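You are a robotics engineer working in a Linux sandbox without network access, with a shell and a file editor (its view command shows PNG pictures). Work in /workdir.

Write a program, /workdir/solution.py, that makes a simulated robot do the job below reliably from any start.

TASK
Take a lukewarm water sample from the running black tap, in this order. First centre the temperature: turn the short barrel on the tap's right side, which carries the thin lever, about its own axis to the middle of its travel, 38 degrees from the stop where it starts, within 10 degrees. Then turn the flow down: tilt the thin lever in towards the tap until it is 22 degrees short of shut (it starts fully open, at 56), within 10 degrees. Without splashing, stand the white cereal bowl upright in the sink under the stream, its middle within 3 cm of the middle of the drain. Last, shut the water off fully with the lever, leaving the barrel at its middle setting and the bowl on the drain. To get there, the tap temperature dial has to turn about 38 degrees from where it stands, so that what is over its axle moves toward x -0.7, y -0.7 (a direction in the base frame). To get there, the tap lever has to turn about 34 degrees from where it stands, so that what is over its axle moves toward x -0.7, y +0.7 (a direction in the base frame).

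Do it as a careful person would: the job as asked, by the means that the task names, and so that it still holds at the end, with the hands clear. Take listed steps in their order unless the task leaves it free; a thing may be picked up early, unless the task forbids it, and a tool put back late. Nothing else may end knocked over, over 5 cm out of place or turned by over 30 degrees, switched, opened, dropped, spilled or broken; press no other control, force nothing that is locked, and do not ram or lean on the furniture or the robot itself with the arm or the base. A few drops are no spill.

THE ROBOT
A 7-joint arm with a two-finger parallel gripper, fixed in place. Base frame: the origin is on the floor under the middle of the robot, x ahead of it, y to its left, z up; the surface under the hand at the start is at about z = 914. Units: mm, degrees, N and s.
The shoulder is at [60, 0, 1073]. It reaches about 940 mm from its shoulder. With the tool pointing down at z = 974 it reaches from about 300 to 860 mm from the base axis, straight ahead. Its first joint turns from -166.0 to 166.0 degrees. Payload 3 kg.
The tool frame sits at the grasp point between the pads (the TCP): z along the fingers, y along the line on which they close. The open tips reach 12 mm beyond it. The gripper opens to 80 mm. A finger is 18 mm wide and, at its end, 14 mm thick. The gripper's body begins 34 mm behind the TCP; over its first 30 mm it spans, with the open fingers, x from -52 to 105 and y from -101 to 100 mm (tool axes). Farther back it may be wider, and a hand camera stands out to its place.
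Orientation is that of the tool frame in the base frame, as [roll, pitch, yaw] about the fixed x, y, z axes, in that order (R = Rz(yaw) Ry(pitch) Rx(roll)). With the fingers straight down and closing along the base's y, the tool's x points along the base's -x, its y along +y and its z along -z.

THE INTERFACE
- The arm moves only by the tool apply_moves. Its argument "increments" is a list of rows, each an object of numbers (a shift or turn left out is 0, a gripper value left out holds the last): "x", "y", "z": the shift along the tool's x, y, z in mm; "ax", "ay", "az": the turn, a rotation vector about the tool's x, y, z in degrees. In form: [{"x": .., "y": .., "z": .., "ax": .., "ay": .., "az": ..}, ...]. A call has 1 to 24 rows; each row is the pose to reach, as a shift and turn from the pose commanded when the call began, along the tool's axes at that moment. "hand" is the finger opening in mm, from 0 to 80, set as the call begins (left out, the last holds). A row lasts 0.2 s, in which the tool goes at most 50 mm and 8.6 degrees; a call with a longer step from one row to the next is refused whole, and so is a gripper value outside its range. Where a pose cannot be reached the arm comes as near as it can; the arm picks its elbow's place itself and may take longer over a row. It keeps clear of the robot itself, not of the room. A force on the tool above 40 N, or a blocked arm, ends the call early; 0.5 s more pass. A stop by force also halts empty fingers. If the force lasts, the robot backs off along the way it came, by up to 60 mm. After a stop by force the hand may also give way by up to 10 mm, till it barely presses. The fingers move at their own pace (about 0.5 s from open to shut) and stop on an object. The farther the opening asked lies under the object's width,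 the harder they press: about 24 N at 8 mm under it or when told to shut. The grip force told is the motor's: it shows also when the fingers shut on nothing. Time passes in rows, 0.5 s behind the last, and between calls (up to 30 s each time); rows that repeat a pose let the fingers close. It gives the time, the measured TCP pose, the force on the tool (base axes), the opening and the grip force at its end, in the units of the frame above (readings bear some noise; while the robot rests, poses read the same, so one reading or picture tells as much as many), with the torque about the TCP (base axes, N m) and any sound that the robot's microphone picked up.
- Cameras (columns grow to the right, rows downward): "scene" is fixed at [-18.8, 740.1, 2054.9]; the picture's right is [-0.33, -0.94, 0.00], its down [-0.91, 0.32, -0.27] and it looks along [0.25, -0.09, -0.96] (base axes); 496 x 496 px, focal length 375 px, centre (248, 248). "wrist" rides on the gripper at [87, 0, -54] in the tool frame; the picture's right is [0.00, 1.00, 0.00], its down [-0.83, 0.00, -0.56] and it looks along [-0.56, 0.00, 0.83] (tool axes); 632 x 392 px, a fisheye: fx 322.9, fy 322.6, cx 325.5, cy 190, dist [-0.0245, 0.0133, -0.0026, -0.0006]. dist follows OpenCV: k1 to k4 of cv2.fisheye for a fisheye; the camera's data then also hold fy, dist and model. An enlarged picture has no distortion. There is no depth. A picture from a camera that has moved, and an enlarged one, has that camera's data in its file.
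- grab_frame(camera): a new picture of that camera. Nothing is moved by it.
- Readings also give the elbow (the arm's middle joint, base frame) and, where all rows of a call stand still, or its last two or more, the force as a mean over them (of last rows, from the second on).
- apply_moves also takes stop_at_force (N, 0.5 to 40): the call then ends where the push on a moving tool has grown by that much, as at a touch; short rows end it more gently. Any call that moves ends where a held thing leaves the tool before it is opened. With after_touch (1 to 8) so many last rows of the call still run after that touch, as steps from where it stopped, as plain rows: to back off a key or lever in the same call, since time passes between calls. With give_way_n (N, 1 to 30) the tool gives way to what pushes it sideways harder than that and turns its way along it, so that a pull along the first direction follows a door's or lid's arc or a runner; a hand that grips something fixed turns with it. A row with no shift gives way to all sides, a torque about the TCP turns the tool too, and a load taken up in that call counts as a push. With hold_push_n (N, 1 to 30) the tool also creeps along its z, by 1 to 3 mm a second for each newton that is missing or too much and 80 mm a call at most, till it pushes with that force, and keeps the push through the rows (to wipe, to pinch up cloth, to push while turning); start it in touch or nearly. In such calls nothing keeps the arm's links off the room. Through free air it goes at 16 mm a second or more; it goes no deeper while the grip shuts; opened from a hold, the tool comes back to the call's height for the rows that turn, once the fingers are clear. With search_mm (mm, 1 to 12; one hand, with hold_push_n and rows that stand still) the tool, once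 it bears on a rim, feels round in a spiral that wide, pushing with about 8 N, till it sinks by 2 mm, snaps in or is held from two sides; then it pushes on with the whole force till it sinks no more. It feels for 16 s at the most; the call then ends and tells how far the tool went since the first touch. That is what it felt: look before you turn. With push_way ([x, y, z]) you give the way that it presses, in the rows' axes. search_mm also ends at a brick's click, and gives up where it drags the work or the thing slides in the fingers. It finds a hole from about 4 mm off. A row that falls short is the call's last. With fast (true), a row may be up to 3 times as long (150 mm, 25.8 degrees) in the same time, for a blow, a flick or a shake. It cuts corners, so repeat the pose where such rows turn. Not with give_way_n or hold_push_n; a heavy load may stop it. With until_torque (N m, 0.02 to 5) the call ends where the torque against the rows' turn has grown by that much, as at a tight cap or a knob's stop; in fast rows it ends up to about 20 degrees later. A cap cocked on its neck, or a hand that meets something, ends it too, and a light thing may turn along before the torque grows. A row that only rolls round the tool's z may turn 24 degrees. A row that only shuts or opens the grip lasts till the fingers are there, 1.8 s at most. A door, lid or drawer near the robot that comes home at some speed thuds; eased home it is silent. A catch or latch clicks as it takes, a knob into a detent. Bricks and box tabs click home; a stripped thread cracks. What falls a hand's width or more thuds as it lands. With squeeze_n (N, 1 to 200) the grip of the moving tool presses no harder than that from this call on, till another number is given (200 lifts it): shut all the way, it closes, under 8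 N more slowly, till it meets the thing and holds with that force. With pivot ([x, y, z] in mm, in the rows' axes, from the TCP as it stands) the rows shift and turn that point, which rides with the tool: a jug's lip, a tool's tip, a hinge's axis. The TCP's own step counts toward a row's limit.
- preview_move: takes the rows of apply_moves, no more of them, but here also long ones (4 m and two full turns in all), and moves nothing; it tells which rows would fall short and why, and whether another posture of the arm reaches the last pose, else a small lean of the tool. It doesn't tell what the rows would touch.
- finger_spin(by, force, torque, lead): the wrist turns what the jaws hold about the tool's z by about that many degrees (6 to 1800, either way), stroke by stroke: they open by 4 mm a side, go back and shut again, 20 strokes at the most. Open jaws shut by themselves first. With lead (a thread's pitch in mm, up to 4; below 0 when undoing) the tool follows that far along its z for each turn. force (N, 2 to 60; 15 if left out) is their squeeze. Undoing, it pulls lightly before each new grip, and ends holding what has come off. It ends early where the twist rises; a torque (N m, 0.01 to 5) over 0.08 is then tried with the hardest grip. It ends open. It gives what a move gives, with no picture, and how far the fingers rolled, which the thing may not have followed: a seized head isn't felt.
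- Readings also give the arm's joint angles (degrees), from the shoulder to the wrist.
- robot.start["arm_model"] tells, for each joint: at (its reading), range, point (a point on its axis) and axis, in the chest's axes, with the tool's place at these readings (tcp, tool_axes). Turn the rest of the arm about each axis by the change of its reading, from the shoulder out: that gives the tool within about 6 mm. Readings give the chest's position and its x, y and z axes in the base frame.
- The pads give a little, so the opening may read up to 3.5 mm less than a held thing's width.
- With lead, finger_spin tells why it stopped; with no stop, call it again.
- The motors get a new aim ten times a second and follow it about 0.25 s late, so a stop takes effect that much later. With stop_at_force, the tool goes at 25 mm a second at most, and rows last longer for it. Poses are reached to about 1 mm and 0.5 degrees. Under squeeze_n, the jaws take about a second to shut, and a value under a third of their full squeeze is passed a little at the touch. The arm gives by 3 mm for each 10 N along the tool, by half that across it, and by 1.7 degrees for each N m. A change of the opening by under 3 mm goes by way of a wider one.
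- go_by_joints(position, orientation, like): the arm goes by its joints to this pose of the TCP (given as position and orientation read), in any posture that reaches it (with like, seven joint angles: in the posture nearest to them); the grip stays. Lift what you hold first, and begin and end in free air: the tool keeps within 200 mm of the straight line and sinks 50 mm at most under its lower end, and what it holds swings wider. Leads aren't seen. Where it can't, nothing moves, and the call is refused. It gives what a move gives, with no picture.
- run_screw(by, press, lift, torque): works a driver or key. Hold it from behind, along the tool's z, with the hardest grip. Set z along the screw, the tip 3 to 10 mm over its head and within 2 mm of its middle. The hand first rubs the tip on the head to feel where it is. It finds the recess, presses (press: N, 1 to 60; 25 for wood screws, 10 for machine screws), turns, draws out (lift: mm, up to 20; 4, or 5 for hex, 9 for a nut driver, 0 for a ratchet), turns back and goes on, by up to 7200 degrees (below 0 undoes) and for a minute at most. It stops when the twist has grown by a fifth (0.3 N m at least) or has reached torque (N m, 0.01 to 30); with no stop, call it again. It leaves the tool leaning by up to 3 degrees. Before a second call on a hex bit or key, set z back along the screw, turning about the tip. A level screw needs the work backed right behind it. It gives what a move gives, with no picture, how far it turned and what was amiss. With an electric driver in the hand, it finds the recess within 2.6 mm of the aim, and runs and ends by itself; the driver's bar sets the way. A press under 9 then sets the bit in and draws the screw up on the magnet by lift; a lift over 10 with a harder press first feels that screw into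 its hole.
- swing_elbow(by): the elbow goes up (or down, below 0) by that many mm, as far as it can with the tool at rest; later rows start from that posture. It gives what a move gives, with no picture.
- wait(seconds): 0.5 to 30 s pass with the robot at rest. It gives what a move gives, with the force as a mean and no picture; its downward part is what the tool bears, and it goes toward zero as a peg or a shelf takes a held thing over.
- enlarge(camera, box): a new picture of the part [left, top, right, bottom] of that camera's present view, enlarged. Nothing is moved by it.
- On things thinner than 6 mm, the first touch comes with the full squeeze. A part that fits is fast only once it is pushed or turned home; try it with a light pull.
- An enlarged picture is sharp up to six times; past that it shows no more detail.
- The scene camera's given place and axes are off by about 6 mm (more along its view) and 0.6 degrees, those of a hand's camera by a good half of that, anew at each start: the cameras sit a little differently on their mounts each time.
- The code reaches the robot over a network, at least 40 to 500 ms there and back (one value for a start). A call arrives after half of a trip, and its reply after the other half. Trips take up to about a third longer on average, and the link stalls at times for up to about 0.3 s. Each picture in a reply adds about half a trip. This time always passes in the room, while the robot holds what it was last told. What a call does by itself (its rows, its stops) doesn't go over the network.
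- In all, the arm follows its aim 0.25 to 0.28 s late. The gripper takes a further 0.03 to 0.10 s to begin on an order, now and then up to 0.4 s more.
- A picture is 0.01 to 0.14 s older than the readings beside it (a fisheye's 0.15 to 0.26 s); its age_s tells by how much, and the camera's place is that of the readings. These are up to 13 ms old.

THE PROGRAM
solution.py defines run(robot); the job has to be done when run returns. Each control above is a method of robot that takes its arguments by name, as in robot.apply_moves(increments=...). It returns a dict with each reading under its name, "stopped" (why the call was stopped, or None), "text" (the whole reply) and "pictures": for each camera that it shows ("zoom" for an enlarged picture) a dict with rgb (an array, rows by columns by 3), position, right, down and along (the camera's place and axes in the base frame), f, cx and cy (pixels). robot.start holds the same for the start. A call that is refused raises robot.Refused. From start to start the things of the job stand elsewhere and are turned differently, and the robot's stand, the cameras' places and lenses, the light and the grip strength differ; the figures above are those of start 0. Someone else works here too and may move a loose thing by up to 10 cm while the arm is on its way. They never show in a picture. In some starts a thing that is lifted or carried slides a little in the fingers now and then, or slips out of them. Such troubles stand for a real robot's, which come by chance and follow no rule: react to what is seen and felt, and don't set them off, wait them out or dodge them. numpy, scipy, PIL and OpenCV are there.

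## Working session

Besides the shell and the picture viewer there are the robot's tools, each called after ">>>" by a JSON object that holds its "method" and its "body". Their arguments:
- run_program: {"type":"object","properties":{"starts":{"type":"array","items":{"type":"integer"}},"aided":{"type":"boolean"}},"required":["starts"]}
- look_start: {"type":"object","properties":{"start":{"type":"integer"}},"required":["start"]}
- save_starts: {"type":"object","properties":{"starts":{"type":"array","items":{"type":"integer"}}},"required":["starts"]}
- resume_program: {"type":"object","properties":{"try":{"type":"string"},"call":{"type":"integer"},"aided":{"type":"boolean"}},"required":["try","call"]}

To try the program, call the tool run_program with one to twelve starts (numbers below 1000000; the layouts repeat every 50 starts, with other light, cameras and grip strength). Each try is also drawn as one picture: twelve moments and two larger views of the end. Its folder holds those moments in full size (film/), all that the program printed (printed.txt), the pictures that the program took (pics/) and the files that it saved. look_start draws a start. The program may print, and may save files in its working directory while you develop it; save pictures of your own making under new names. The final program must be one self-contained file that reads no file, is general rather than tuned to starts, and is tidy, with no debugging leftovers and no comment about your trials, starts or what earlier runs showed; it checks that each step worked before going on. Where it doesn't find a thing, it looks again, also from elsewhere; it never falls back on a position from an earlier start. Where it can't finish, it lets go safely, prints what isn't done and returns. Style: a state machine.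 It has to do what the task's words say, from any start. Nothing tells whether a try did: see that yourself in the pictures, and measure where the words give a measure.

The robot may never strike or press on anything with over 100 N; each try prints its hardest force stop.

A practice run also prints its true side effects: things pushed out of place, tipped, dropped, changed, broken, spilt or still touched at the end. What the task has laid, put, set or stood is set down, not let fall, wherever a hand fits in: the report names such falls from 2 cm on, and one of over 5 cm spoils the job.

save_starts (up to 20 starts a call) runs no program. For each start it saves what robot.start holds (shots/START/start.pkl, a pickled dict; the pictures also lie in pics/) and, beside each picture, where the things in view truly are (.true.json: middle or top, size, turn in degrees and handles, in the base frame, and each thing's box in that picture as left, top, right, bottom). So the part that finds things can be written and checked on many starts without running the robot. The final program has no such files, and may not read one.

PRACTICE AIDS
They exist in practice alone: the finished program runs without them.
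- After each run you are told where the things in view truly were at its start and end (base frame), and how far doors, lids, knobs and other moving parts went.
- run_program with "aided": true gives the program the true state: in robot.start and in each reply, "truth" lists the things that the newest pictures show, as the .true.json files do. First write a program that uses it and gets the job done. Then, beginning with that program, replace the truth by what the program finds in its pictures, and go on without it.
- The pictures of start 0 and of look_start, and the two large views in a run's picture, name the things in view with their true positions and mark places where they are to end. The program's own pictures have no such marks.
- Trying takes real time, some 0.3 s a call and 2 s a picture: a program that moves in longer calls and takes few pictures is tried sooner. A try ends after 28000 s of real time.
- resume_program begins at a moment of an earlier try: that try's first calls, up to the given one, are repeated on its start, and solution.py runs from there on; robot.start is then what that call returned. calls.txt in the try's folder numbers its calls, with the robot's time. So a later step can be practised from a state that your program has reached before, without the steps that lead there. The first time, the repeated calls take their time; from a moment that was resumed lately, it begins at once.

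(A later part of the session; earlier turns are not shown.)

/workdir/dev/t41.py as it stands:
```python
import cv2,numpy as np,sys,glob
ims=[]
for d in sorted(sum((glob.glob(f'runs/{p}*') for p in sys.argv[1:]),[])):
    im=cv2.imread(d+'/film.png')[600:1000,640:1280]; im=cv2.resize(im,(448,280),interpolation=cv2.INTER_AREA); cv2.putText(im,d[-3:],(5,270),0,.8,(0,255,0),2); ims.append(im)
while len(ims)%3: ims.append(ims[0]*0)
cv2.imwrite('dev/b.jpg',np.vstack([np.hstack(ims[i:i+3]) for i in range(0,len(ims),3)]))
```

View /workdir/dev/a.jpg

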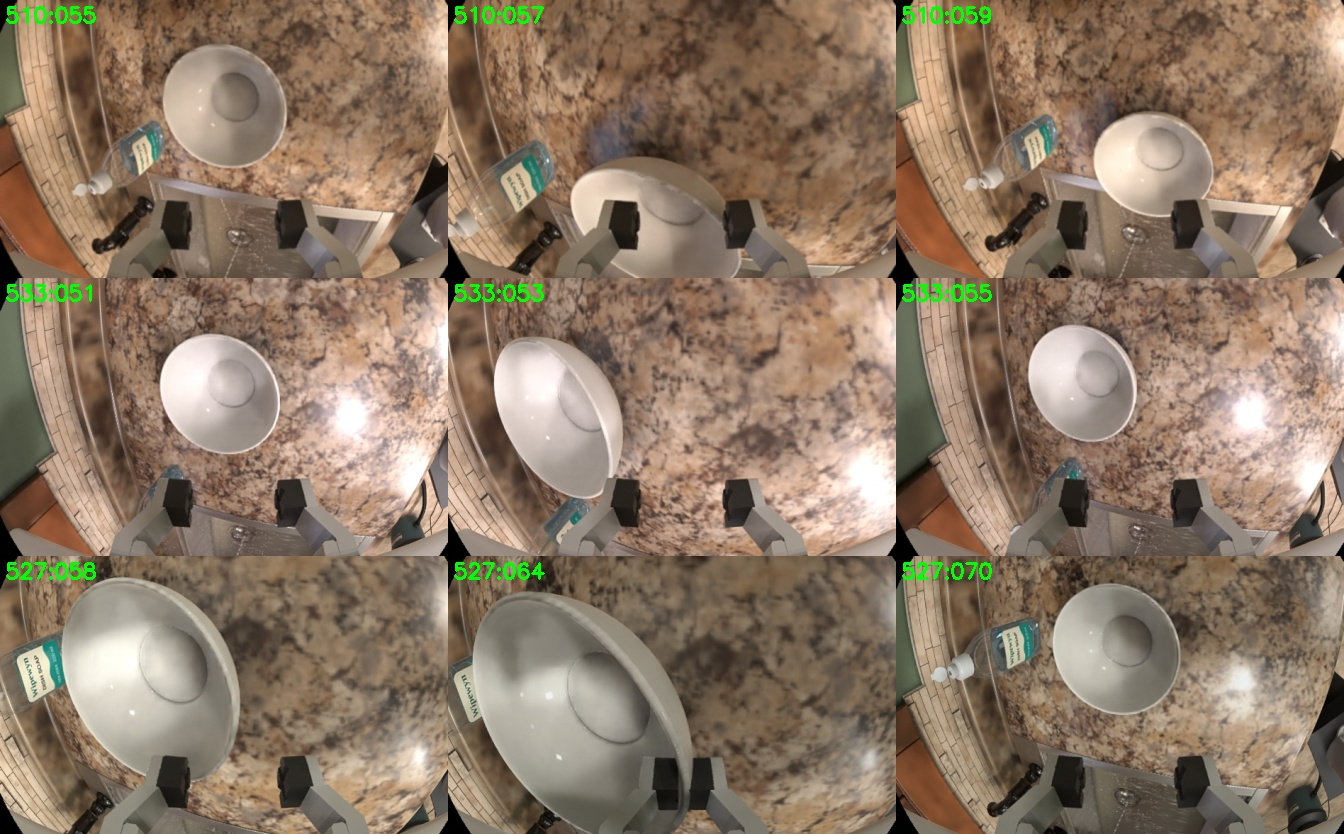

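>>> {"method": "run_program", "body": {"starts": [1000,2002,3003,4004,6006,8008,9009,1111,1212,1313,1515,1616]}}

```text
start 1000: the program ran to its end; ended at 156 s after 69 calls; force stops 0; side effects: none; picture: runs/036_start1000/film.png
truly, at the start (base frame, mm): tap temperature dial middle [332.0, 877.0, 975.0], turned to 0.0 degrees (shut 0.0, open 75.0); tap lever middle [354.0, 855.0, 1003.0], turned to 56.0 degrees (shut 0.0, open 56.0); cereal bowl middle [535.0, 188.0, 948.0], turned -51.0 degrees; sink top [99.0, 735.0, 695.0], turned -45.0 degrees; flip lid middle [688.0, 441.0, 1085.0], turned to 112.0 degrees (shut 0.0, open 125.0)
truly, at the end (base frame, mm): tap temperature dial middle [332.0, 877.0, 975.0], turned to 38.0 degrees (shut 0.0, open 75.0); tap lever middle [315.0, 857.0, 1009.0], turned to 0.0 degrees (shut 0.0, open 56.0); cereal bowl middle [173.0, 806.0, 719.0], turned -58.0 degrees; sink top [99.0, 735.0, 695.0], turned -45.0 degrees; sprayer trigger middle [495.0, 680.0, 1032.0], slid to -0.0 (shut 0.0, open 5.0); side sprayer middle [515.0, 711.0, 999.0], turned -45.0 degrees; hand-written notice middle [354.0, 960.0, 1157.0], turned -45.0 degrees
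truly, parts that move: tap temperature dial turns from 0 (shut) to 75 (open) degrees: 0 at the start, 0 to 42.7 on the way, 38 at the end; tap lever turns from 0 (shut) to 56 (open) degrees: 56 at the start, -0 to 56 on the way, 0 at the end; flip lid turns from 0 (shut) to 125 (open) degrees: 112 at the start, 112 to 112 on the way, 112 at the end; sprayer trigger slides from 0 (shut) to 5 (open) mm: -0 at the start, -0 to -0 on the way, -0 at the end; soap pump slides from 0 (shut) to 14 (open) mm: -0 at the start, -0 to -0 on the way, -0 at the end; sash window slides from 0 (shut) to 380 (open) mm: -0 at the start, -0 to -0 on the way, -0 at the end
Step: find_sink
Step: measure_tap
Step: centre_dial
The lever is at 55.4 and the barrel at 7.0 degrees.
Step: centre_dial
The lever is at 55.4 and the barrel at 40.5 degrees.
Step: lower_flow
The lever is at 55.3 and the barrel at 40.4 degrees.
Step: lower_flow
The lever is at 21.1 and the barrel at 38.8 degrees.
Step: find_drain
Step: find_bowl
Step: reach_bowl
Step: pick_bowl
Step: carry_bowl
Step: set_bowl
Step: check_bowl
Step: judge_bowl
The bowl is 0 mm off the drain and leans 2 degrees.
Step: shut_off
The lever is at -0.4 and the barrel at 37.4 degrees.
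Done.

start 2002: the program ran to its end; ended at 138 s after 72 calls; force stops 0; side effects: none; picture: runs/036_start2002/film.png
truly, at the start (base frame, mm): tap temperature dial middle [705.0, 585.0, 975.0], turned to 0.0 degrees (shut 0.0, open 75.0); tap lever middle [705.0, 555.0, 1003.0], turned to 56.0 degrees (shut 0.0, open 56.0); cereal bowl middle [415.0, 115.0, 948.0], turned -95.0 degrees; sink top [440.0, 650.0, 695.0], turned -90.0 degrees
truly, at the end (base frame, mm): tap temperature dial middle [705.0, 585.0, 975.0], turned to 37.9 degrees (shut 0.0, open 75.0); tap lever middle [679.0, 583.0, 1009.0], turned to -0.0 degrees (shut 0.0, open 56.0); cereal bowl middle [542.0, 648.0, 719.0], turned -56.0 degrees; sink top [440.0, 650.0, 695.0], turned -90.0 degrees; sprayer trigger middle [681.0, 331.0, 1032.0], slid to -0.0 (shut 0.0, open 5.0); side sprayer middle [718.0, 339.0, 999.0], turned -90.0 degrees; hand-written notice middle [780.0, 628.0, 1157.0], turned -90.0 degrees
truly, parts that move: tap temperature dial turns from 0 (shut) to 75 (open) degrees: 0 at the start, 0 to 38.9 on the way, 37.9 at the end; tap lever turns from 0 (shut) to 56 (open) degrees: 56 at the start, -0 to 56 on the way, -0 at the end; sprayer trigger slides from 0 (shut) to 5 (open) mm: -0 at the start, -0 to -0 on the way, -0 at the end; soap pump slides from 0 (shut) to 14 (open) mm: -0 at the start, -0 to -0 on the way, -0 at the end; sash window slides from 0 (shut) to 380 (open) mm: -0 at the start, -0 to -0 on the way, -0 at the end; flip lid turns from 0 (shut) to 125 (open) degrees: 112 at the start, 112 to 112 on the way, 112 at the end
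Step: find_sink
Step: measure_tap
Step: centre_dial
The lever is at 55.7 and the barrel at 6.1 degrees.
Step: centre_dial
The lever is at 55.9 and the barrel at 38.5 degrees.
Step: lower_flow
The lever is at 56.0 and the barrel at 38.4 degrees.
Step: lower_flow
The lever is at 22.4 and the barrel at 37.9 degrees.
Step: find_drain
Step: find_bowl
Step: reach_bowl
Step: pick_bowl
Step: carry_bowl
Step: set_bowl
Step: check_bowl
Step: judge_bowl
The bowl is 0 mm off the drain and leans 0 degrees.
Step: shut_off
The lever is at 0.2 and the barrel at 37.5 degrees.
Done.

start 3003: the program ran to its end; ended at 143 s after 71 calls; force stops 0; side effects: none; picture: runs/036_start3003/film.png
truly, at the start (base frame, mm): tap temperature dial middle [805.0, 435.0, 975.0], turned to 0.0 degrees (shut 0.0, open 75.0); tap lever middle [805.0, 405.0, 1003.0], turned to 56.0 degrees (shut 0.0, open 56.0); cereal bowl middle [538.0, -136.0, 948.0], turned -7.0 degrees; sink top [540.0, 500.0, 695.0], turned -90.0 degrees; flip lid middle [686.0, -32.0, 1085.0], turned to 112.0 degrees (shut 0.0, open 125.0); dish soap bottle middle [670.0, -32.0, 992.0], turned -90.0 degrees; arrow card middle [785.0, -88.0, 1402.0], turned 180.0 degrees; vase middle [829.0, -13.0, 1442.0], turned -94.0 degrees; side sprayer middle [817.0, 189.0, 999.0], turned -90.0 degrees
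truly, at the end (base frame, mm): tap temperature dial middle [805.0, 435.0, 975.0], turned to 37.4 degrees (shut 0.0, open 75.0); tap lever middle [779.0, 433.0, 1009.0], turned to -0.0 degrees (shut 0.0, open 56.0); cereal bowl middle [643.0, 498.0, 719.0], turned -16.0 degrees; sink top [540.0, 500.0, 695.0], turned -90.0 degrees; sprayer trigger middle [781.0, 181.0, 1032.0], slid to -0.0 (shut 0.0, open 5.0); side sprayer middle [817.0, 189.0, 999.0], turned -90.0 degrees; dish soap bottle middle [670.0, -32.0, 992.0], turned -90.0 degrees; hand-written notice middle [880.0, 479.0, 1157.0], turned -90.0 degrees
truly, parts that move: tap temperature dial turns from 0 (shut) to 75 (open) degrees: 0 at the start, 0 to 39.9 on the way, 37.4 at the end; tap lever turns from 0 (shut) to 56 (open) degrees: 56 at the start, -0 to 56 on the way, -0 at the end; flip lid turns from 0 (shut) to 125 (open) degrees: 112 at the start, 112 to 112 on the way, 112 at the end; sprayer trigger slides from 0 (shut) to 5 (open) mm: -0 at the start, -0 to -0 on the way, -0 at the end; soap pump slides from 0 (shut) to 14 (open) mm: -0 at the start, -0 to -0 on the way, -0 at the end; sash window slides from 0 (shut) to 380 (open) mm: -0 at the start, -0 to -0 on the way, -0 at the end
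Step: find_sink
Step: measure_tap
Step: centre_dial
The lever is at 55.9 and the barrel at 2.9 degrees.
Step: centre_dial
The lever is at 56.6 and the barrel at 38.1 degrees.
Step: lower_flow
The lever is at 56.4 and the barrel at 38.0 degrees.
Step: lower_flow
The lever is at 23.5 and the barrel at 38.0 degrees.
Step: find_drain
Step: find_bowl
Step: reach_bowl
Step: pick_bowl
Step: carry_bowl
Step: set_bowl
Step: check_bowl
Step: judge_bowl
The bowl is 0 mm off the drain and leans 3 degrees.
Step: shut_off
The lever is at 0.2 and the barrel at 37.1 degrees.
Done.

start 4004: the program ran to its end; ended at 161 s after 75 calls; force stops 0; side effects: none; picture: runs/036_start4004/film.png
truly, at the start (base frame, mm): tap temperature dial middle [948.0, -120.0, 975.0], turned to 0.0 degrees (shut 0.0, open 75.0); tap lever middle [926.0, -142.0, 1003.0], turned to 56.0 degrees (shut 0.0, open 56.0); cereal bowl middle [342.0, -218.0, 948.0], turned 53.0 degrees; sink top [806.0, 113.0, 695.0], turned -135.0 degrees; flip lid middle [636.0, -352.0, 1085.0], turned to 112.0 degrees (shut 0.0, open 125.0); dish soap bottle middle [624.0, -341.0, 992.0], turned -135.0 degrees; sprayer trigger middle [751.0, -283.0, 1032.0], slid to -0.0 (shut 0.0, open 5.0); arrow card middle [564.0, -476.0, 1402.0], turned 135.0 degrees; side sprayer middle [782.0, -303.0, 999.0], turned -135.0 degrees; vase middle [648.0, -454.0, 1442.0], turned -139.0 degrees
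truly, at the end (base frame, mm): tap temperature dial middle [948.0, -120.0, 975.0], turned to 37.9 degrees (shut 0.0, open 75.0); tap lever middle [927.0, -103.0, 1009.0], turned to 0.0 degrees (shut 0.0, open 56.0); cereal bowl middle [877.0, 39.0, 719.0], turned 106.0 degrees; sink top [806.0, 113.0, 695.0], turned -135.0 degrees; sprayer trigger middle [751.0, -283.0, 1032.0], slid to -0.0 (shut 0.0, open 5.0); side sprayer middle [782.0, -303.0, 999.0], turned -135.0 degrees; flip lid middle [636.0, -352.0, 1085.0], turned to 112.0 degrees (shut 0.0, open 125.0); dish soap bottle middle [624.0, -341.0, 992.0], turned -135.0 degrees; hand-written notice middle [1031.0, -142.0, 1157.0], turned -135.0 degrees
truly, parts that move: tap temperature dial turns from 0 (shut) to 75 (open) degrees: 0 at the start, 0 to 42.3 on the way, 37.9 at the end; tap lever turns from 0 (shut) to 56 (open) degrees: 56 at the start, 0 to 56 on the way, 0 at the end; flip lid turns from 0 (shut) to 125 (open) degrees: 112 at the start, 112 to 112 on the way, 112 at the end; sprayer trigger slides from 0 (shut) to 5 (open) mm: -0 at the start, -0 to -0 on the way, -0 at the end; soap pump slides from 0 (shut) to 14 (open) mm: -0 at the start, -0 to -0 on the way, -0 at the end; sash window slides from 0 (shut) to 380 (open) mm: -0 at the start, -0 to -0 on the way, -0 at the end
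Step: find_sink
Step: measure_tap
Step: centre_dial
The lever is at 55.6 and the barrel at 2.8 degrees.
Step: centre_dial
The lever is at 55.7 and the barrel at 39.4 degrees.
Step: lower_flow
The lever is at 55.7 and the barrel at 39.4 degrees.
Step: lower_flow
The lever is at 25.5 and the barrel at 39.1 degrees.
Step: find_drain
Step: find_bowl
Step: reach_bowl
Step: pick_bowl
Step: reach_bowl
Step: pick_bowl
Step: carry_bowl
Step: set_bowl
Step: check_bowl
Step: judge_bowl
The bowl is 1 mm off the drain and leans 1 degrees.
Step: shut_off
The lever is at -0.1 and the barrel at 37.3 degrees.
Done.

start 6006: the program ran to its end; ended at 142 s after 73 calls; force stops 0; side effects: none; picture: runs/036_start6006/film.png
truly, at the start (base frame, mm): tap temperature dial middle [403.0, 806.0, 975.0], turned to 0.0 degrees (shut 0.0, open 75.0); tap lever middle [424.0, 785.0, 1003.0], turned to 56.0 degrees (shut 0.0, open 56.0); cereal bowl middle [625.0, 206.0, 948.0], turned 45.0 degrees; sink top [170.0, 665.0, 695.0], turned -45.0 degrees
truly, at the end (base frame, mm): tap temperature dial middle [403.0, 806.0, 975.0], turned to 38.2 degrees (shut 0.0, open 75.0); tap lever middle [386.0, 786.0, 1009.0], turned to -0.0 degrees (shut 0.0, open 56.0); cereal bowl middle [244.0, 735.0, 719.0], turned 24.0 degrees; sink top [170.0, 665.0, 695.0], turned -45.0 degrees; sprayer trigger middle [566.0, 610.0, 1032.0], slid to -0.0 (shut 0.0, open 5.0); side sprayer middle [586.0, 641.0, 999.0], turned -45.0 degrees; hand-written notice middle [425.0, 890.0, 1157.0], turned -45.0 degrees
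truly, parts that move: tap temperature dial turns from 0 (shut) to 75 (open) degrees: 0 at the start, 0 to 40.2 on the way, 38.2 at the end; tap lever turns from 0 (shut) to 56 (open) degrees: 56 at the start, 0 to 56 on the way, -0 at the end; sprayer trigger slides from 0 (shut) to 5 (open) mm: -0 at the start, -0 to -0 on the way, -0 at the end; soap pump slides from 0 (shut) to 14 (open) mm: -0 at the start, -0 to -0 on the way, -0 at the end; sash window slides from 0 (shut) to 380 (open) mm: -0 at the start, -0 to -0 on the way, -0 at the end; flip lid turns from 0 (shut) to 125 (open) degrees: 112 at the start, 112 to 112 on the way, 112 at the end
Step: find_sink
Step: measure_tap
Step: centre_dial
The lever is at 55.4 and the barrel at 5.2 degrees.
Step: centre_dial
The lever is at 55.5 and the barrel at 38.4 degrees.
Step: lower_flow
The lever is at 55.8 and the barrel at 38.1 degrees.
Step: lower_flow
The lever is at 25.6 and the barrel at 38.7 degrees.
Step: find_drain
Step: find_bowl
Step: reach_bowl
Step: pick_bowl
Step: carry_bowl
Step: set_bowl
Step: check_bowl
Step: judge_bowl
The bowl is 1 mm off the drain and leans 3 degrees.
Step: shut_off
The lever is at -0.2 and the barrel at 37.8 degrees.
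Done.

start 8008: the program ran to its end; ended at 147 s after 70 calls; force stops 0; side effects: none; picture: runs/036_start8008/film.png
truly, at the start (base frame, mm): tap temperature dial middle [755.0, 535.0, 975.0], turned to 0.0 degrees (shut 0.0, open 75.0); tap lever middle [755.0, 505.0, 1003.0], turned to 56.0 degrees (shut 0.0, open 56.0); cereal bowl middle [552.0, 42.0, 948.0], turned -96.0 degrees; sink top [490.0, 600.0, 695.0], turned -90.0 degrees; flip lid middle [737.0, 68.0, 1085.0], turned to 112.0 degrees (shut 0.0, open 125.0); dish soap bottle middle [721.0, 68.0, 992.0], turned -90.0 degrees
truly, at the end (base frame, mm): tap temperature dial middle [755.0, 535.0, 975.0], turned to 38.2 degrees (shut 0.0, open 75.0); tap lever middle [729.0, 533.0, 1009.0], turned to -0.0 degrees (shut 0.0, open 56.0); cereal bowl middle [593.0, 599.0, 719.0], turned -96.0 degrees; sink top [490.0, 600.0, 695.0], turned -90.0 degrees; sprayer trigger middle [731.0, 281.0, 1032.0], slid to -0.0 (shut 0.0, open 5.0); side sprayer middle [768.0, 289.0, 999.0], turned -90.0 degrees; hand-written notice middle [830.0, 578.0, 1157.0], turned -90.0 degrees; dish soap bottle middle [721.0, 68.0, 992.0], turned -90.0 degrees; flip lid middle [737.0, 68.0, 1085.0], turned to 112.0 degrees (shut 0.0, open 125.0)
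truly, parts that move: tap temperature dial turns from 0 (shut) to 75 (open) degrees: 0 at the start, 0 to 40.3 on the way, 38.2 at the end; tap lever turns from 0 (shut) to 56 (open) degrees: 56 at the start, -0 to 56 on the way, -0 at the end; flip lid turns from 0 (shut) to 125 (open) degrees: 112 at the start, 112 to 112 on the way, 112 at the end; sprayer trigger slides from 0 (shut) to 5 (open) mm: -0 at the start, -0 to -0 on the way, -0 at the end; soap pump slides from 0 (shut) to 14 (open) mm: -0 at the start, -0 to -0 on the way, -0 at the end; sash window slides from 0 (shut) to 380 (open) mm: -0 at the start, -0 to -0 on the way, -0 at the end
Step: find_sink
Step: measure_tap
Step: centre_dial
The lever is at 55.5 and the barrel at 5.0 degrees.
Step: centre_dial
The lever is at 56.1 and the barrel at 39.1 degrees.
Step: lower_flow
The lever is at 56.3 and the barrel at 39.0 degrees.
Step: lower_flow
The lever is at 21.5 and the barrel at 38.3 degrees.
Step: find_drain
Step: find_bowl
Step: reach_bowl
Step: pick_bowl
Step: carry_bowl
Step: set_bowl
Step: check_bowl
Step: judge_bowl
The bowl is 2 mm off the drain and leans 4 degrees.
Step: shut_off
The lever is at -0.2 and the barrel at 37.5 degrees.
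Done.

start 9009: the program ran to its end; ended at 162 s after 70 calls; force stops 0; side effects: none; picture: runs/036_start9009/film.png
truly, at the start (base frame, mm): tap temperature dial middle [805.0, 435.0, 975.0], turned to 0.0 degrees (shut 0.0, open 75.0); tap lever middle [805.0, 405.0, 1003.0], turned to 56.0 degrees (shut 0.0, open 56.0); cereal bowl middle [352.0, -131.0, 948.0], turned -100.0 degrees; sink top [540.0, 500.0, 695.0], turned -90.0 degrees; flip lid middle [804.0, -32.0, 1085.0], turned to 112.0 degrees (shut 0.0, open 125.0); sprayer trigger middle [781.0, 181.0, 1032.0], slid to -0.0 (shut 0.0, open 5.0); arrow card middle [785.0, -88.0, 1402.0], turned 180.0 degrees
truly, at the end (base frame, mm): tap temperature dial middle [805.0, 435.0, 975.0], turned to 37.1 degrees (shut 0.0, open 75.0); tap lever middle [779.0, 433.0, 1009.0], turned to -0.0 degrees (shut 0.0, open 56.0); cereal bowl middle [643.0, 498.0, 719.0], turned 0.0 degrees; sink top [540.0, 500.0, 695.0], turned -90.0 degrees; sprayer trigger middle [781.0, 181.0, 1032.0], slid to -0.0 (shut 0.0, open 5.0); side sprayer middle [817.0, 189.0, 999.0], turned -90.0 degrees; hand-written notice middle [880.0, 479.0, 1157.0], turned -90.0 degrees; dish soap bottle middle [788.0, -32.0, 992.0], turned -90.0 degrees; flip lid middle [804.0, -32.0, 1085.0], turned to 112.0 degrees (shut 0.0, open 125.0)
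truly, parts that move: tap temperature dial turns from 0 (shut) to 75 (open) degrees: 0 at the start, 0 to 38.2 on the way, 37.1 at the end; tap lever turns from 0 (shut) to 56 (open) degrees: 56 at the start, -0 to 56 on the way, -0 at the end; flip lid turns from 0 (shut) to 125 (open) degrees: 112 at the start, 112 to 112 on the way, 112 at the end; sprayer trigger slides from 0 (shut) to 5 (open) mm: -0 at the start, -0 to -0 on the way, -0 at the end; soap pump slides from 0 (shut) to 14 (open) mm: -0 at the start, -0 to -0 on the way, -0 at the end; sash window slides from 0 (shut) to 380 (open) mm: -0 at the start, -0 to -0 on the way, -0 at the end
Step: find_sink
Step: measure_tap
Step: centre_dial
The lever is at 55.8 and the barrel at 4.0 degrees.
Step: centre_dial
The lever is at 56.0 and the barrel at 37.8 degrees.
Step: lower_flow
The lever is at 56.0 and the barrel at 37.6 degrees.
Step: lower_flow
The lever is at 21.3 and the barrel at 37.9 degrees.
Step: find_drain
Step: find_bowl
Step: reach_bowl
Step: pick_bowl
Step: carry_bowl
Step: set_bowl
Step: check_bowl
Step: judge_bowl
The bowl is 1 mm off the drain and leans 2 degrees.
Step: shut_off
The lever is at -0.3 and the barrel at 36.5 degrees.
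Done.

start 1111: the program ran to its end; ended at 140 s after 74 calls; force stops 0; side effects: none; picture: runs/036_start1111/film.png
truly, at the start (base frame, mm): tap temperature dial middle [755.0, 585.0, 975.0], turned to 0.0 degrees (shut 0.0, open 75.0); tap lever middle [755.0, 555.0, 1003.0], turned to 56.0 degrees (shut 0.0, open 56.0); cereal bowl middle [435.0, 150.0, 948.0], turned 80.0 degrees; sink top [490.0, 650.0, 695.0], turned -90.0 degrees; flip lid middle [619.0, 118.0, 1085.0], turned to 112.0 degrees (shut 0.0, open 125.0); dish soap bottle middle [603.0, 118.0, 992.0], turned -90.0 degrees; sprayer trigger middle [731.0, 331.0, 1032.0], slid to -0.0 (shut 0.0, open 5.0); side sprayer middle [768.0, 339.0, 999.0], turned -90.0 degrees; arrow card middle [735.0, 62.0, 1402.0], turned 180.0 degrees
truly, at the end (base frame, mm): tap temperature dial middle [755.0, 585.0, 975.0], turned to 37.0 degrees (shut 0.0, open 75.0); tap lever middle [729.0, 583.0, 1009.0], turned to -0.0 degrees (shut 0.0, open 56.0); cereal bowl middle [593.0, 648.0, 719.0], turned 133.0 degrees; sink top [490.0, 650.0, 695.0], turned -90.0 degrees; sprayer trigger middle [731.0, 331.0, 1032.0], slid to -0.0 (shut 0.0, open 5.0); side sprayer middle [768.0, 339.0, 999.0], turned -90.0 degrees; flip lid middle [619.0, 118.0, 1085.0], turned to 112.0 degrees (shut 0.0, open 125.0); dish soap bottle middle [603.0, 118.0, 992.0], turned -90.0 degrees; hand-written notice middle [830.0, 628.0, 1157.0], turned -90.0 degrees
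truly, parts that move: tap temperature dial turns from 0 (shut) to 75 (open) degrees: 0 at the start, 0 to 38.4 on the way, 37 at the end; tap lever turns from 0 (shut) to 56 (open) degrees: 56 at the start, -0 to 56 on the way, -0 at the end; flip lid turns from 0 (shut) to 125 (open) degrees: 112 at the start, 112 to 112 on the way, 112 at the end; sprayer trigger slides from 0 (shut) to 5 (open) mm: -0 at the start, -0 to -0 on the way, -0 at the end; soap pump slides from 0 (shut) to 14 (open) mm: -0 at the start, -0 to -0 on the way, -0 at the end; sash window slides from 0 (shut) to 380 (open) mm: -0 at the start, -0 to -0 on the way, -0 at the end
Step: find_sink
Step: measure_tap
Step: centre_dial
The lever is at 55.6 and the barrel at 2.2 degrees.
Step: centre_dial
The lever is at 56.4 and the barrel at 36.8 degrees.
Step: lower_flow
The lever is at 56.5 and the barrel at 36.8 degrees.
Step: lower_flow
The lever is at 20.2 and the barrel at 37.5 degrees.
Step: find_drain
Step: find_bowl
Step: reach_bowl
Step: pick_bowl
Step: reach_bowl
Step: pick_bowl
Step: carry_bowl
Step: set_bowl
Step: check_bowl
Step: judge_bowl
The bowl is 1 mm off the drain and leans 4 degrees.
Step: shut_off
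The lever is at 0.3 and the barrel at 36.7 degrees.
Done.

start 1212: the program ran to its end; ended at 145 s after 71 calls; force stops 0; side effects: none; picture: runs/036_start1212/film.png
truly, at the start (base frame, mm): tap temperature dial middle [755.0, 585.0, 975.0], turned to 0.0 degrees (shut 0.0, open 75.0); tap lever middle [755.0, 555.0, 1003.0], turned to 56.0 degrees (shut 0.0, open 56.0); cereal bowl middle [512.0, 97.0, 948.0], turned 96.0 degrees; sink top [490.0, 650.0, 695.0], turned -90.0 degrees; flip lid middle [698.0, 30.0, 1085.0], turned to 112.0 degrees (shut 0.0, open 125.0); dish soap bottle middle [682.0, 30.0, 992.0], turned -90.0 degrees; sprayer trigger middle [731.0, 331.0, 1032.0], slid to -0.0 (shut 0.0, open 5.0); side sprayer middle [767.0, 339.0, 999.0], turned -90.0 degrees
truly, at the end (base frame, mm): tap temperature dial middle [755.0, 585.0, 975.0], turned to 37.5 degrees (shut 0.0, open 75.0); tap lever middle [729.0, 583.0, 1009.0], turned to -0.0 degrees (shut 0.0, open 56.0); cereal bowl middle [592.0, 647.0, 719.0], turned 99.0 degrees; sink top [490.0, 650.0, 695.0], turned -90.0 degrees; sprayer trigger middle [731.0, 331.0, 1032.0], slid to -0.0 (shut 0.0, open 5.0); side sprayer middle [767.0, 339.0, 999.0], turned -90.0 degrees; hand-written notice middle [830.0, 629.0, 1157.0], turned -90.0 degrees
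truly, parts that move: tap temperature dial turns from 0 (shut) to 75 (open) degrees: 0 at the start, 0 to 40.9 on the way, 37.5 at the end; tap lever turns from 0 (shut) to 56 (open) degrees: 56 at the start, -0 to 56 on the way, -0 at the end; flip lid turns from 0 (shut) to 125 (open) degrees: 112 at the start, 112 to 112 on the way, 112 at the end; sprayer trigger slides from 0 (shut) to 5 (open) mm: -0 at the start, -0 to -0 on the way, -0 at the end; soap pump slides from 0 (shut) to 14 (open) mm: -0 at the start, -0 to -0 on the way, -0 at the end; sash window slides from 0 (shut) to 380 (open) mm: -0 at the start, -0 to -0 on the way, -0 at the end
Step: find_sink
Step: measure_tap
Step: centre_dial
The lever is at 55.8 and the barrel at 7.0 degrees.
Step: centre_dial
The lever is at 55.8 and the barrel at 39.9 degrees.
Step: lower_flow
The lever is at 55.8 and the barrel at 39.8 degrees.
Step: lower_flow
The lever is at 22.6 and the barrel at 39.0 degrees.
Step: find_drain
Step: find_bowl
Step: reach_bowl
Step: pick_bowl
Step: carry_bowl
Step: set_bowl
Step: check_bowl
Step: judge_bowl
The bowl is 2 mm off the drain and leans 1 degrees.
Step: shut_off
The lever is at -0.1 and the barrel at 37.5 degrees.
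Done.

start 1313: the program ran to its end; ended at 139 s after 70 calls; force stops 0; side effects: none; picture: runs/036_start1313/film.png
truly, at the start (base frame, mm): tap temperature dial middle [948.0, -120.0, 975.0], turned to 0.0 degrees (shut 0.0, open 75.0); tap lever middle [926.0, -142.0, 1003.0], turned to 56.0 degrees (shut 0.0, open 56.0); cereal bowl middle [378.0, -267.0, 948.0], turned -36.0 degrees; sink top [806.0, 113.0, 695.0], turned -135.0 degrees
truly, at the end (base frame, mm): tap temperature dial middle [948.0, -120.0, 975.0], turned to 36.6 degrees (shut 0.0, open 75.0); tap lever middle [928.0, -104.0, 1010.0], turned to -0.0 degrees (shut 0.0, open 56.0); cereal bowl middle [877.0, 39.0, 719.0], turned 5.0 degrees; sink top [806.0, 113.0, 695.0], turned -135.0 degrees; sprayer trigger middle [751.0, -283.0, 1032.0], slid to -0.0 (shut 0.0, open 5.0); side sprayer middle [782.0, -303.0, 999.0], turned -135.0 degrees; dish soap bottle middle [511.0, -344.0, 992.0], turned -135.0 degrees; hand-written notice middle [1031.0, -142.0, 1157.0], turned -135.0 degrees
truly, parts that move: tap temperature dial turns from 0 (shut) to 75 (open) degrees: 0 at the start, 0 to 39.5 on the way, 36.6 at the end; tap lever turns from 0 (shut) to 56 (open) degrees: 56 at the start, -0 to 56 on the way, -0 at the end; flip lid turns from 0 (shut) to 125 (open) degrees: 112 at the start, 112 to 112 on the way, 112 at the end; sprayer trigger slides from 0 (shut) to 5 (open) mm: -0 at the start, -0 to -0 on the way, -0 at the end; soap pump slides from 0 (shut) to 14 (open) mm: -0 at the start, -0 to -0 on the way, -0 at the end; sash window slides from 0 (shut) to 380 (open) mm: -0 at the start, -0 to -0 on the way, -0 at the end
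Step: find_sink
Step: measure_tap
Step: centre_dial
The lever is at 55.8 and the barrel at -0.9 degrees.
Step: centre_dial
The lever is at 56.9 and the barrel at 38.2 degrees.
Step: lower_flow
The lever is at 56.9 and the barrel at 38.1 degrees.
Step: lower_flow
The lever is at 20.6 and the barrel at 37.8 degrees.
Step: find_drain
Step: find_bowl
Step: reach_bowl
Step: pick_bowl
Step: carry_bowl
Step: set_bowl
Step: check_bowl
Step: judge_bowl
The bowl is 2 mm off the drain and leans 3 degrees.
Step: shut_off
The lever is at 0.3 and the barrel at 36.2 degrees.
Done.

start 1515: the program ran to its end; ended at 171 s after 72 calls; force stops 0; side effects: none; picture: runs/036_start1515/film.png
truly, at the start (base frame, mm): tap temperature dial middle [705.0, 585.0, 975.0], turned to 0.0 degrees (shut 0.0, open 75.0); tap lever middle [705.0, 555.0, 1003.0], turned to 56.0 degrees (shut 0.0, open 56.0); cereal bowl middle [363.0, 63.0, 948.0], turned 172.0 degrees; sink top [440.0, 650.0, 695.0], turned -90.0 degrees; flip lid middle [596.0, 118.0, 1085.0], turned to 112.0 degrees (shut 0.0, open 125.0); dish soap bottle middle [580.0, 118.0, 992.0], turned -90.0 degrees; arrow card middle [685.0, 62.0, 1402.0], turned 180.0 degrees; sprayer trigger middle [681.0, 331.0, 1032.0], slid to -0.0 (shut 0.0, open 5.0); vase middle [729.0, 137.0, 1442.0], turned -94.0 degrees; side sprayer middle [717.0, 339.0, 999.0], turned -90.0 degrees
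truly, at the end (base frame, mm): tap temperature dial middle [705.0, 585.0, 975.0], turned to 37.5 degrees (shut 0.0, open 75.0); tap lever middle [679.0, 583.0, 1009.0], turned to 0.0 degrees (shut 0.0, open 56.0); cereal bowl middle [541.0, 648.0, 719.0], turned -113.0 degrees; sink top [440.0, 650.0, 695.0], turned -90.0 degrees; sprayer trigger middle [681.0, 331.0, 1032.0], slid to -0.0 (shut 0.0, open 5.0); side sprayer middle [717.0, 339.0, 999.0], turned -90.0 degrees; flip lid middle [596.0, 118.0, 1085.0], turned to 112.0 degrees (shut 0.0, open 125.0); dish soap bottle middle [580.0, 118.0, 992.0], turned -90.0 degrees; hand-written notice middle [780.0, 629.0, 1157.0], turned -90.0 degrees
truly, parts that move: tap temperature dial turns from 0 (shut) to 75 (open) degrees: 0 at the start, 0 to 39.9 on the way, 37.5 at the end; tap lever turns from 0 (shut) to 56 (open) degrees: 56 at the start, -0 to 56 on the way, 0 at the end; flip lid turns from 0 (shut) to 125 (open) degrees: 112 at the start, 112 to 112 on the way, 112 at the end; sprayer trigger slides from 0 (shut) to 5 (open) mm: -0 at the start, -0 to -0 on the way, -0 at the end; soap pump slides from 0 (shut) to 14 (open) mm: -0 at the start, -0 to -0 on the way, -0 at the end; sash window slides from 0 (shut) to 380 (open) mm: -0 at the start, -0 to -0 on the way, -0 at the end
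Step: find_sink
Step: measure_tap
Step: centre_dial
The lever is at 55.7 and the barrel at 7.2 degrees.
Step: centre_dial
The lever is at 55.5 and the barrel at 39.7 degrees.
Step: lower_flow
The lever is at 55.6 and the barrel at 39.6 degrees.
Step: lower_flow
The lever is at 22.2 and the barrel at 38.6 degrees.
Step: find_drain
Step: find_bowl
Step: reach_bowl
Step: pick_bowl
Step: carry_bowl
Step: set_bowl
Step: check_bowl
Step: judge_bowl
The bowl is 2 mm off the drain and leans 1 degrees.
Step: shut_off
The lever is at -0.3 and the barrel at 37.3 degrees.
Done.

start 1616: the program ran to its end; ended at 144 s after 71 calls; force stops 0; side effects: none; picture: runs/036_start1616/film.png
truly, at the start (base frame, mm): tap temperature dial middle [705.0, 585.0, 975.0], turned to 0.0 degrees (shut 0.0, open 75.0); tap lever middle [705.0, 555.0, 1003.0], turned to 56.0 degrees (shut 0.0, open 56.0); cereal bowl middle [353.0, 134.0, 948.0], turned -103.0 degrees; sink top [440.0, 650.0, 695.0], turned -90.0 degrees
truly, at the end (base frame, mm): tap temperature dial middle [705.0, 585.0, 975.0], turned to 37.4 degrees (shut 0.0, open 75.0); tap lever middle [679.0, 583.0, 1009.0], turned to -0.0 degrees (shut 0.0, open 56.0); cereal bowl middle [542.0, 647.0, 719.0], turned -51.0 degrees; sink top [440.0, 650.0, 695.0], turned -90.0 degrees; sprayer trigger middle [681.0, 331.0, 1032.0], slid to -0.0 (shut 0.0, open 5.0); side sprayer middle [718.0, 339.0, 999.0], turned -90.0 degrees; dish soap bottle middle [632.0, 155.0, 992.0], turned -90.0 degrees; flip lid middle [648.0, 155.0, 1085.0], turned to 112.0 degrees (shut 0.0, open 125.0); hand-written notice middle [780.0, 628.0, 1157.0], turned -90.0 degrees
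truly, parts that move: tap temperature dial turns from 0 (shut) to 75 (open) degrees: 0 at the start, 0 to 39.9 on the way, 37.4 at the end; tap lever turns from 0 (shut) to 56 (open) degrees: 56 at the start, -0 to 56 on the way, -0 at the end; flip lid turns from 0 (shut) to 125 (open) degrees: 112 at the start, 112 to 112 on the way, 112 at the end; sprayer trigger slides from 0 (shut) to 5 (open) mm: -0 at the start, -0 to -0 on the way, -0 at the end; soap pump slides from 0 (shut) to 14 (open) mm: -0 at the start, -0 to -0 on the way, -0 at the end; sash window slides from 0 (shut) to 380 (open) mm: -0 at the start, -0 to -0 on the way, -0 at the end
Step: find_sink
Step: measure_tap
Step: centre_dial
The lever is at 55.6 and the barrel at 5.2 degrees.
Step: centre_dial
The lever is at 55.7 and the barrel at 39.6 degrees.
Step: lower_flow
The lever is at 55.6 and the barrel at 39.6 degrees.
Step: lower_flow
The lever is at 25.0 and the barrel at 38.6 degrees.
Step: find_drain
Step: find_bowl
Step: reach_bowl
Step: pick_bowl
Step: carry_bowl
Step: set_bowl
Step: check_bowl
Step: judge_bowl
The bowl is 1 mm off the drain and leans 3 degrees.
Step: shut_off
The lever is at -0.4 and the barrel at 36.8 degrees.
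Done.
```

```bash
cd /workdir && python3 dev/t41.py 036 && python3 - <<'E'
import cv2,numpy as np,glob
top=cv2.resize(cv2.imread('dev/b.jpg'),(1008,840),interpolation=cv2.INTER_AREA); r=[]
for s in (4004,1111):
    for f in sorted(glob.glob(f'runs/036_start{s}/pics/*wrist.png'))[-8:-6]:
        im=cv2.resize(cv2.imread(f),(252,156),interpolation=cv2.INTER_AREA); cv2.putText(im,f'{s}:{f[-13:-10]}',(5,18),0,.55,(0,255,0),2); r.append(im)
cv2.imwrite('dev/b.jpg',np.vstack([top,np.hstack(r)]))
E
```

```text
(no output)
```

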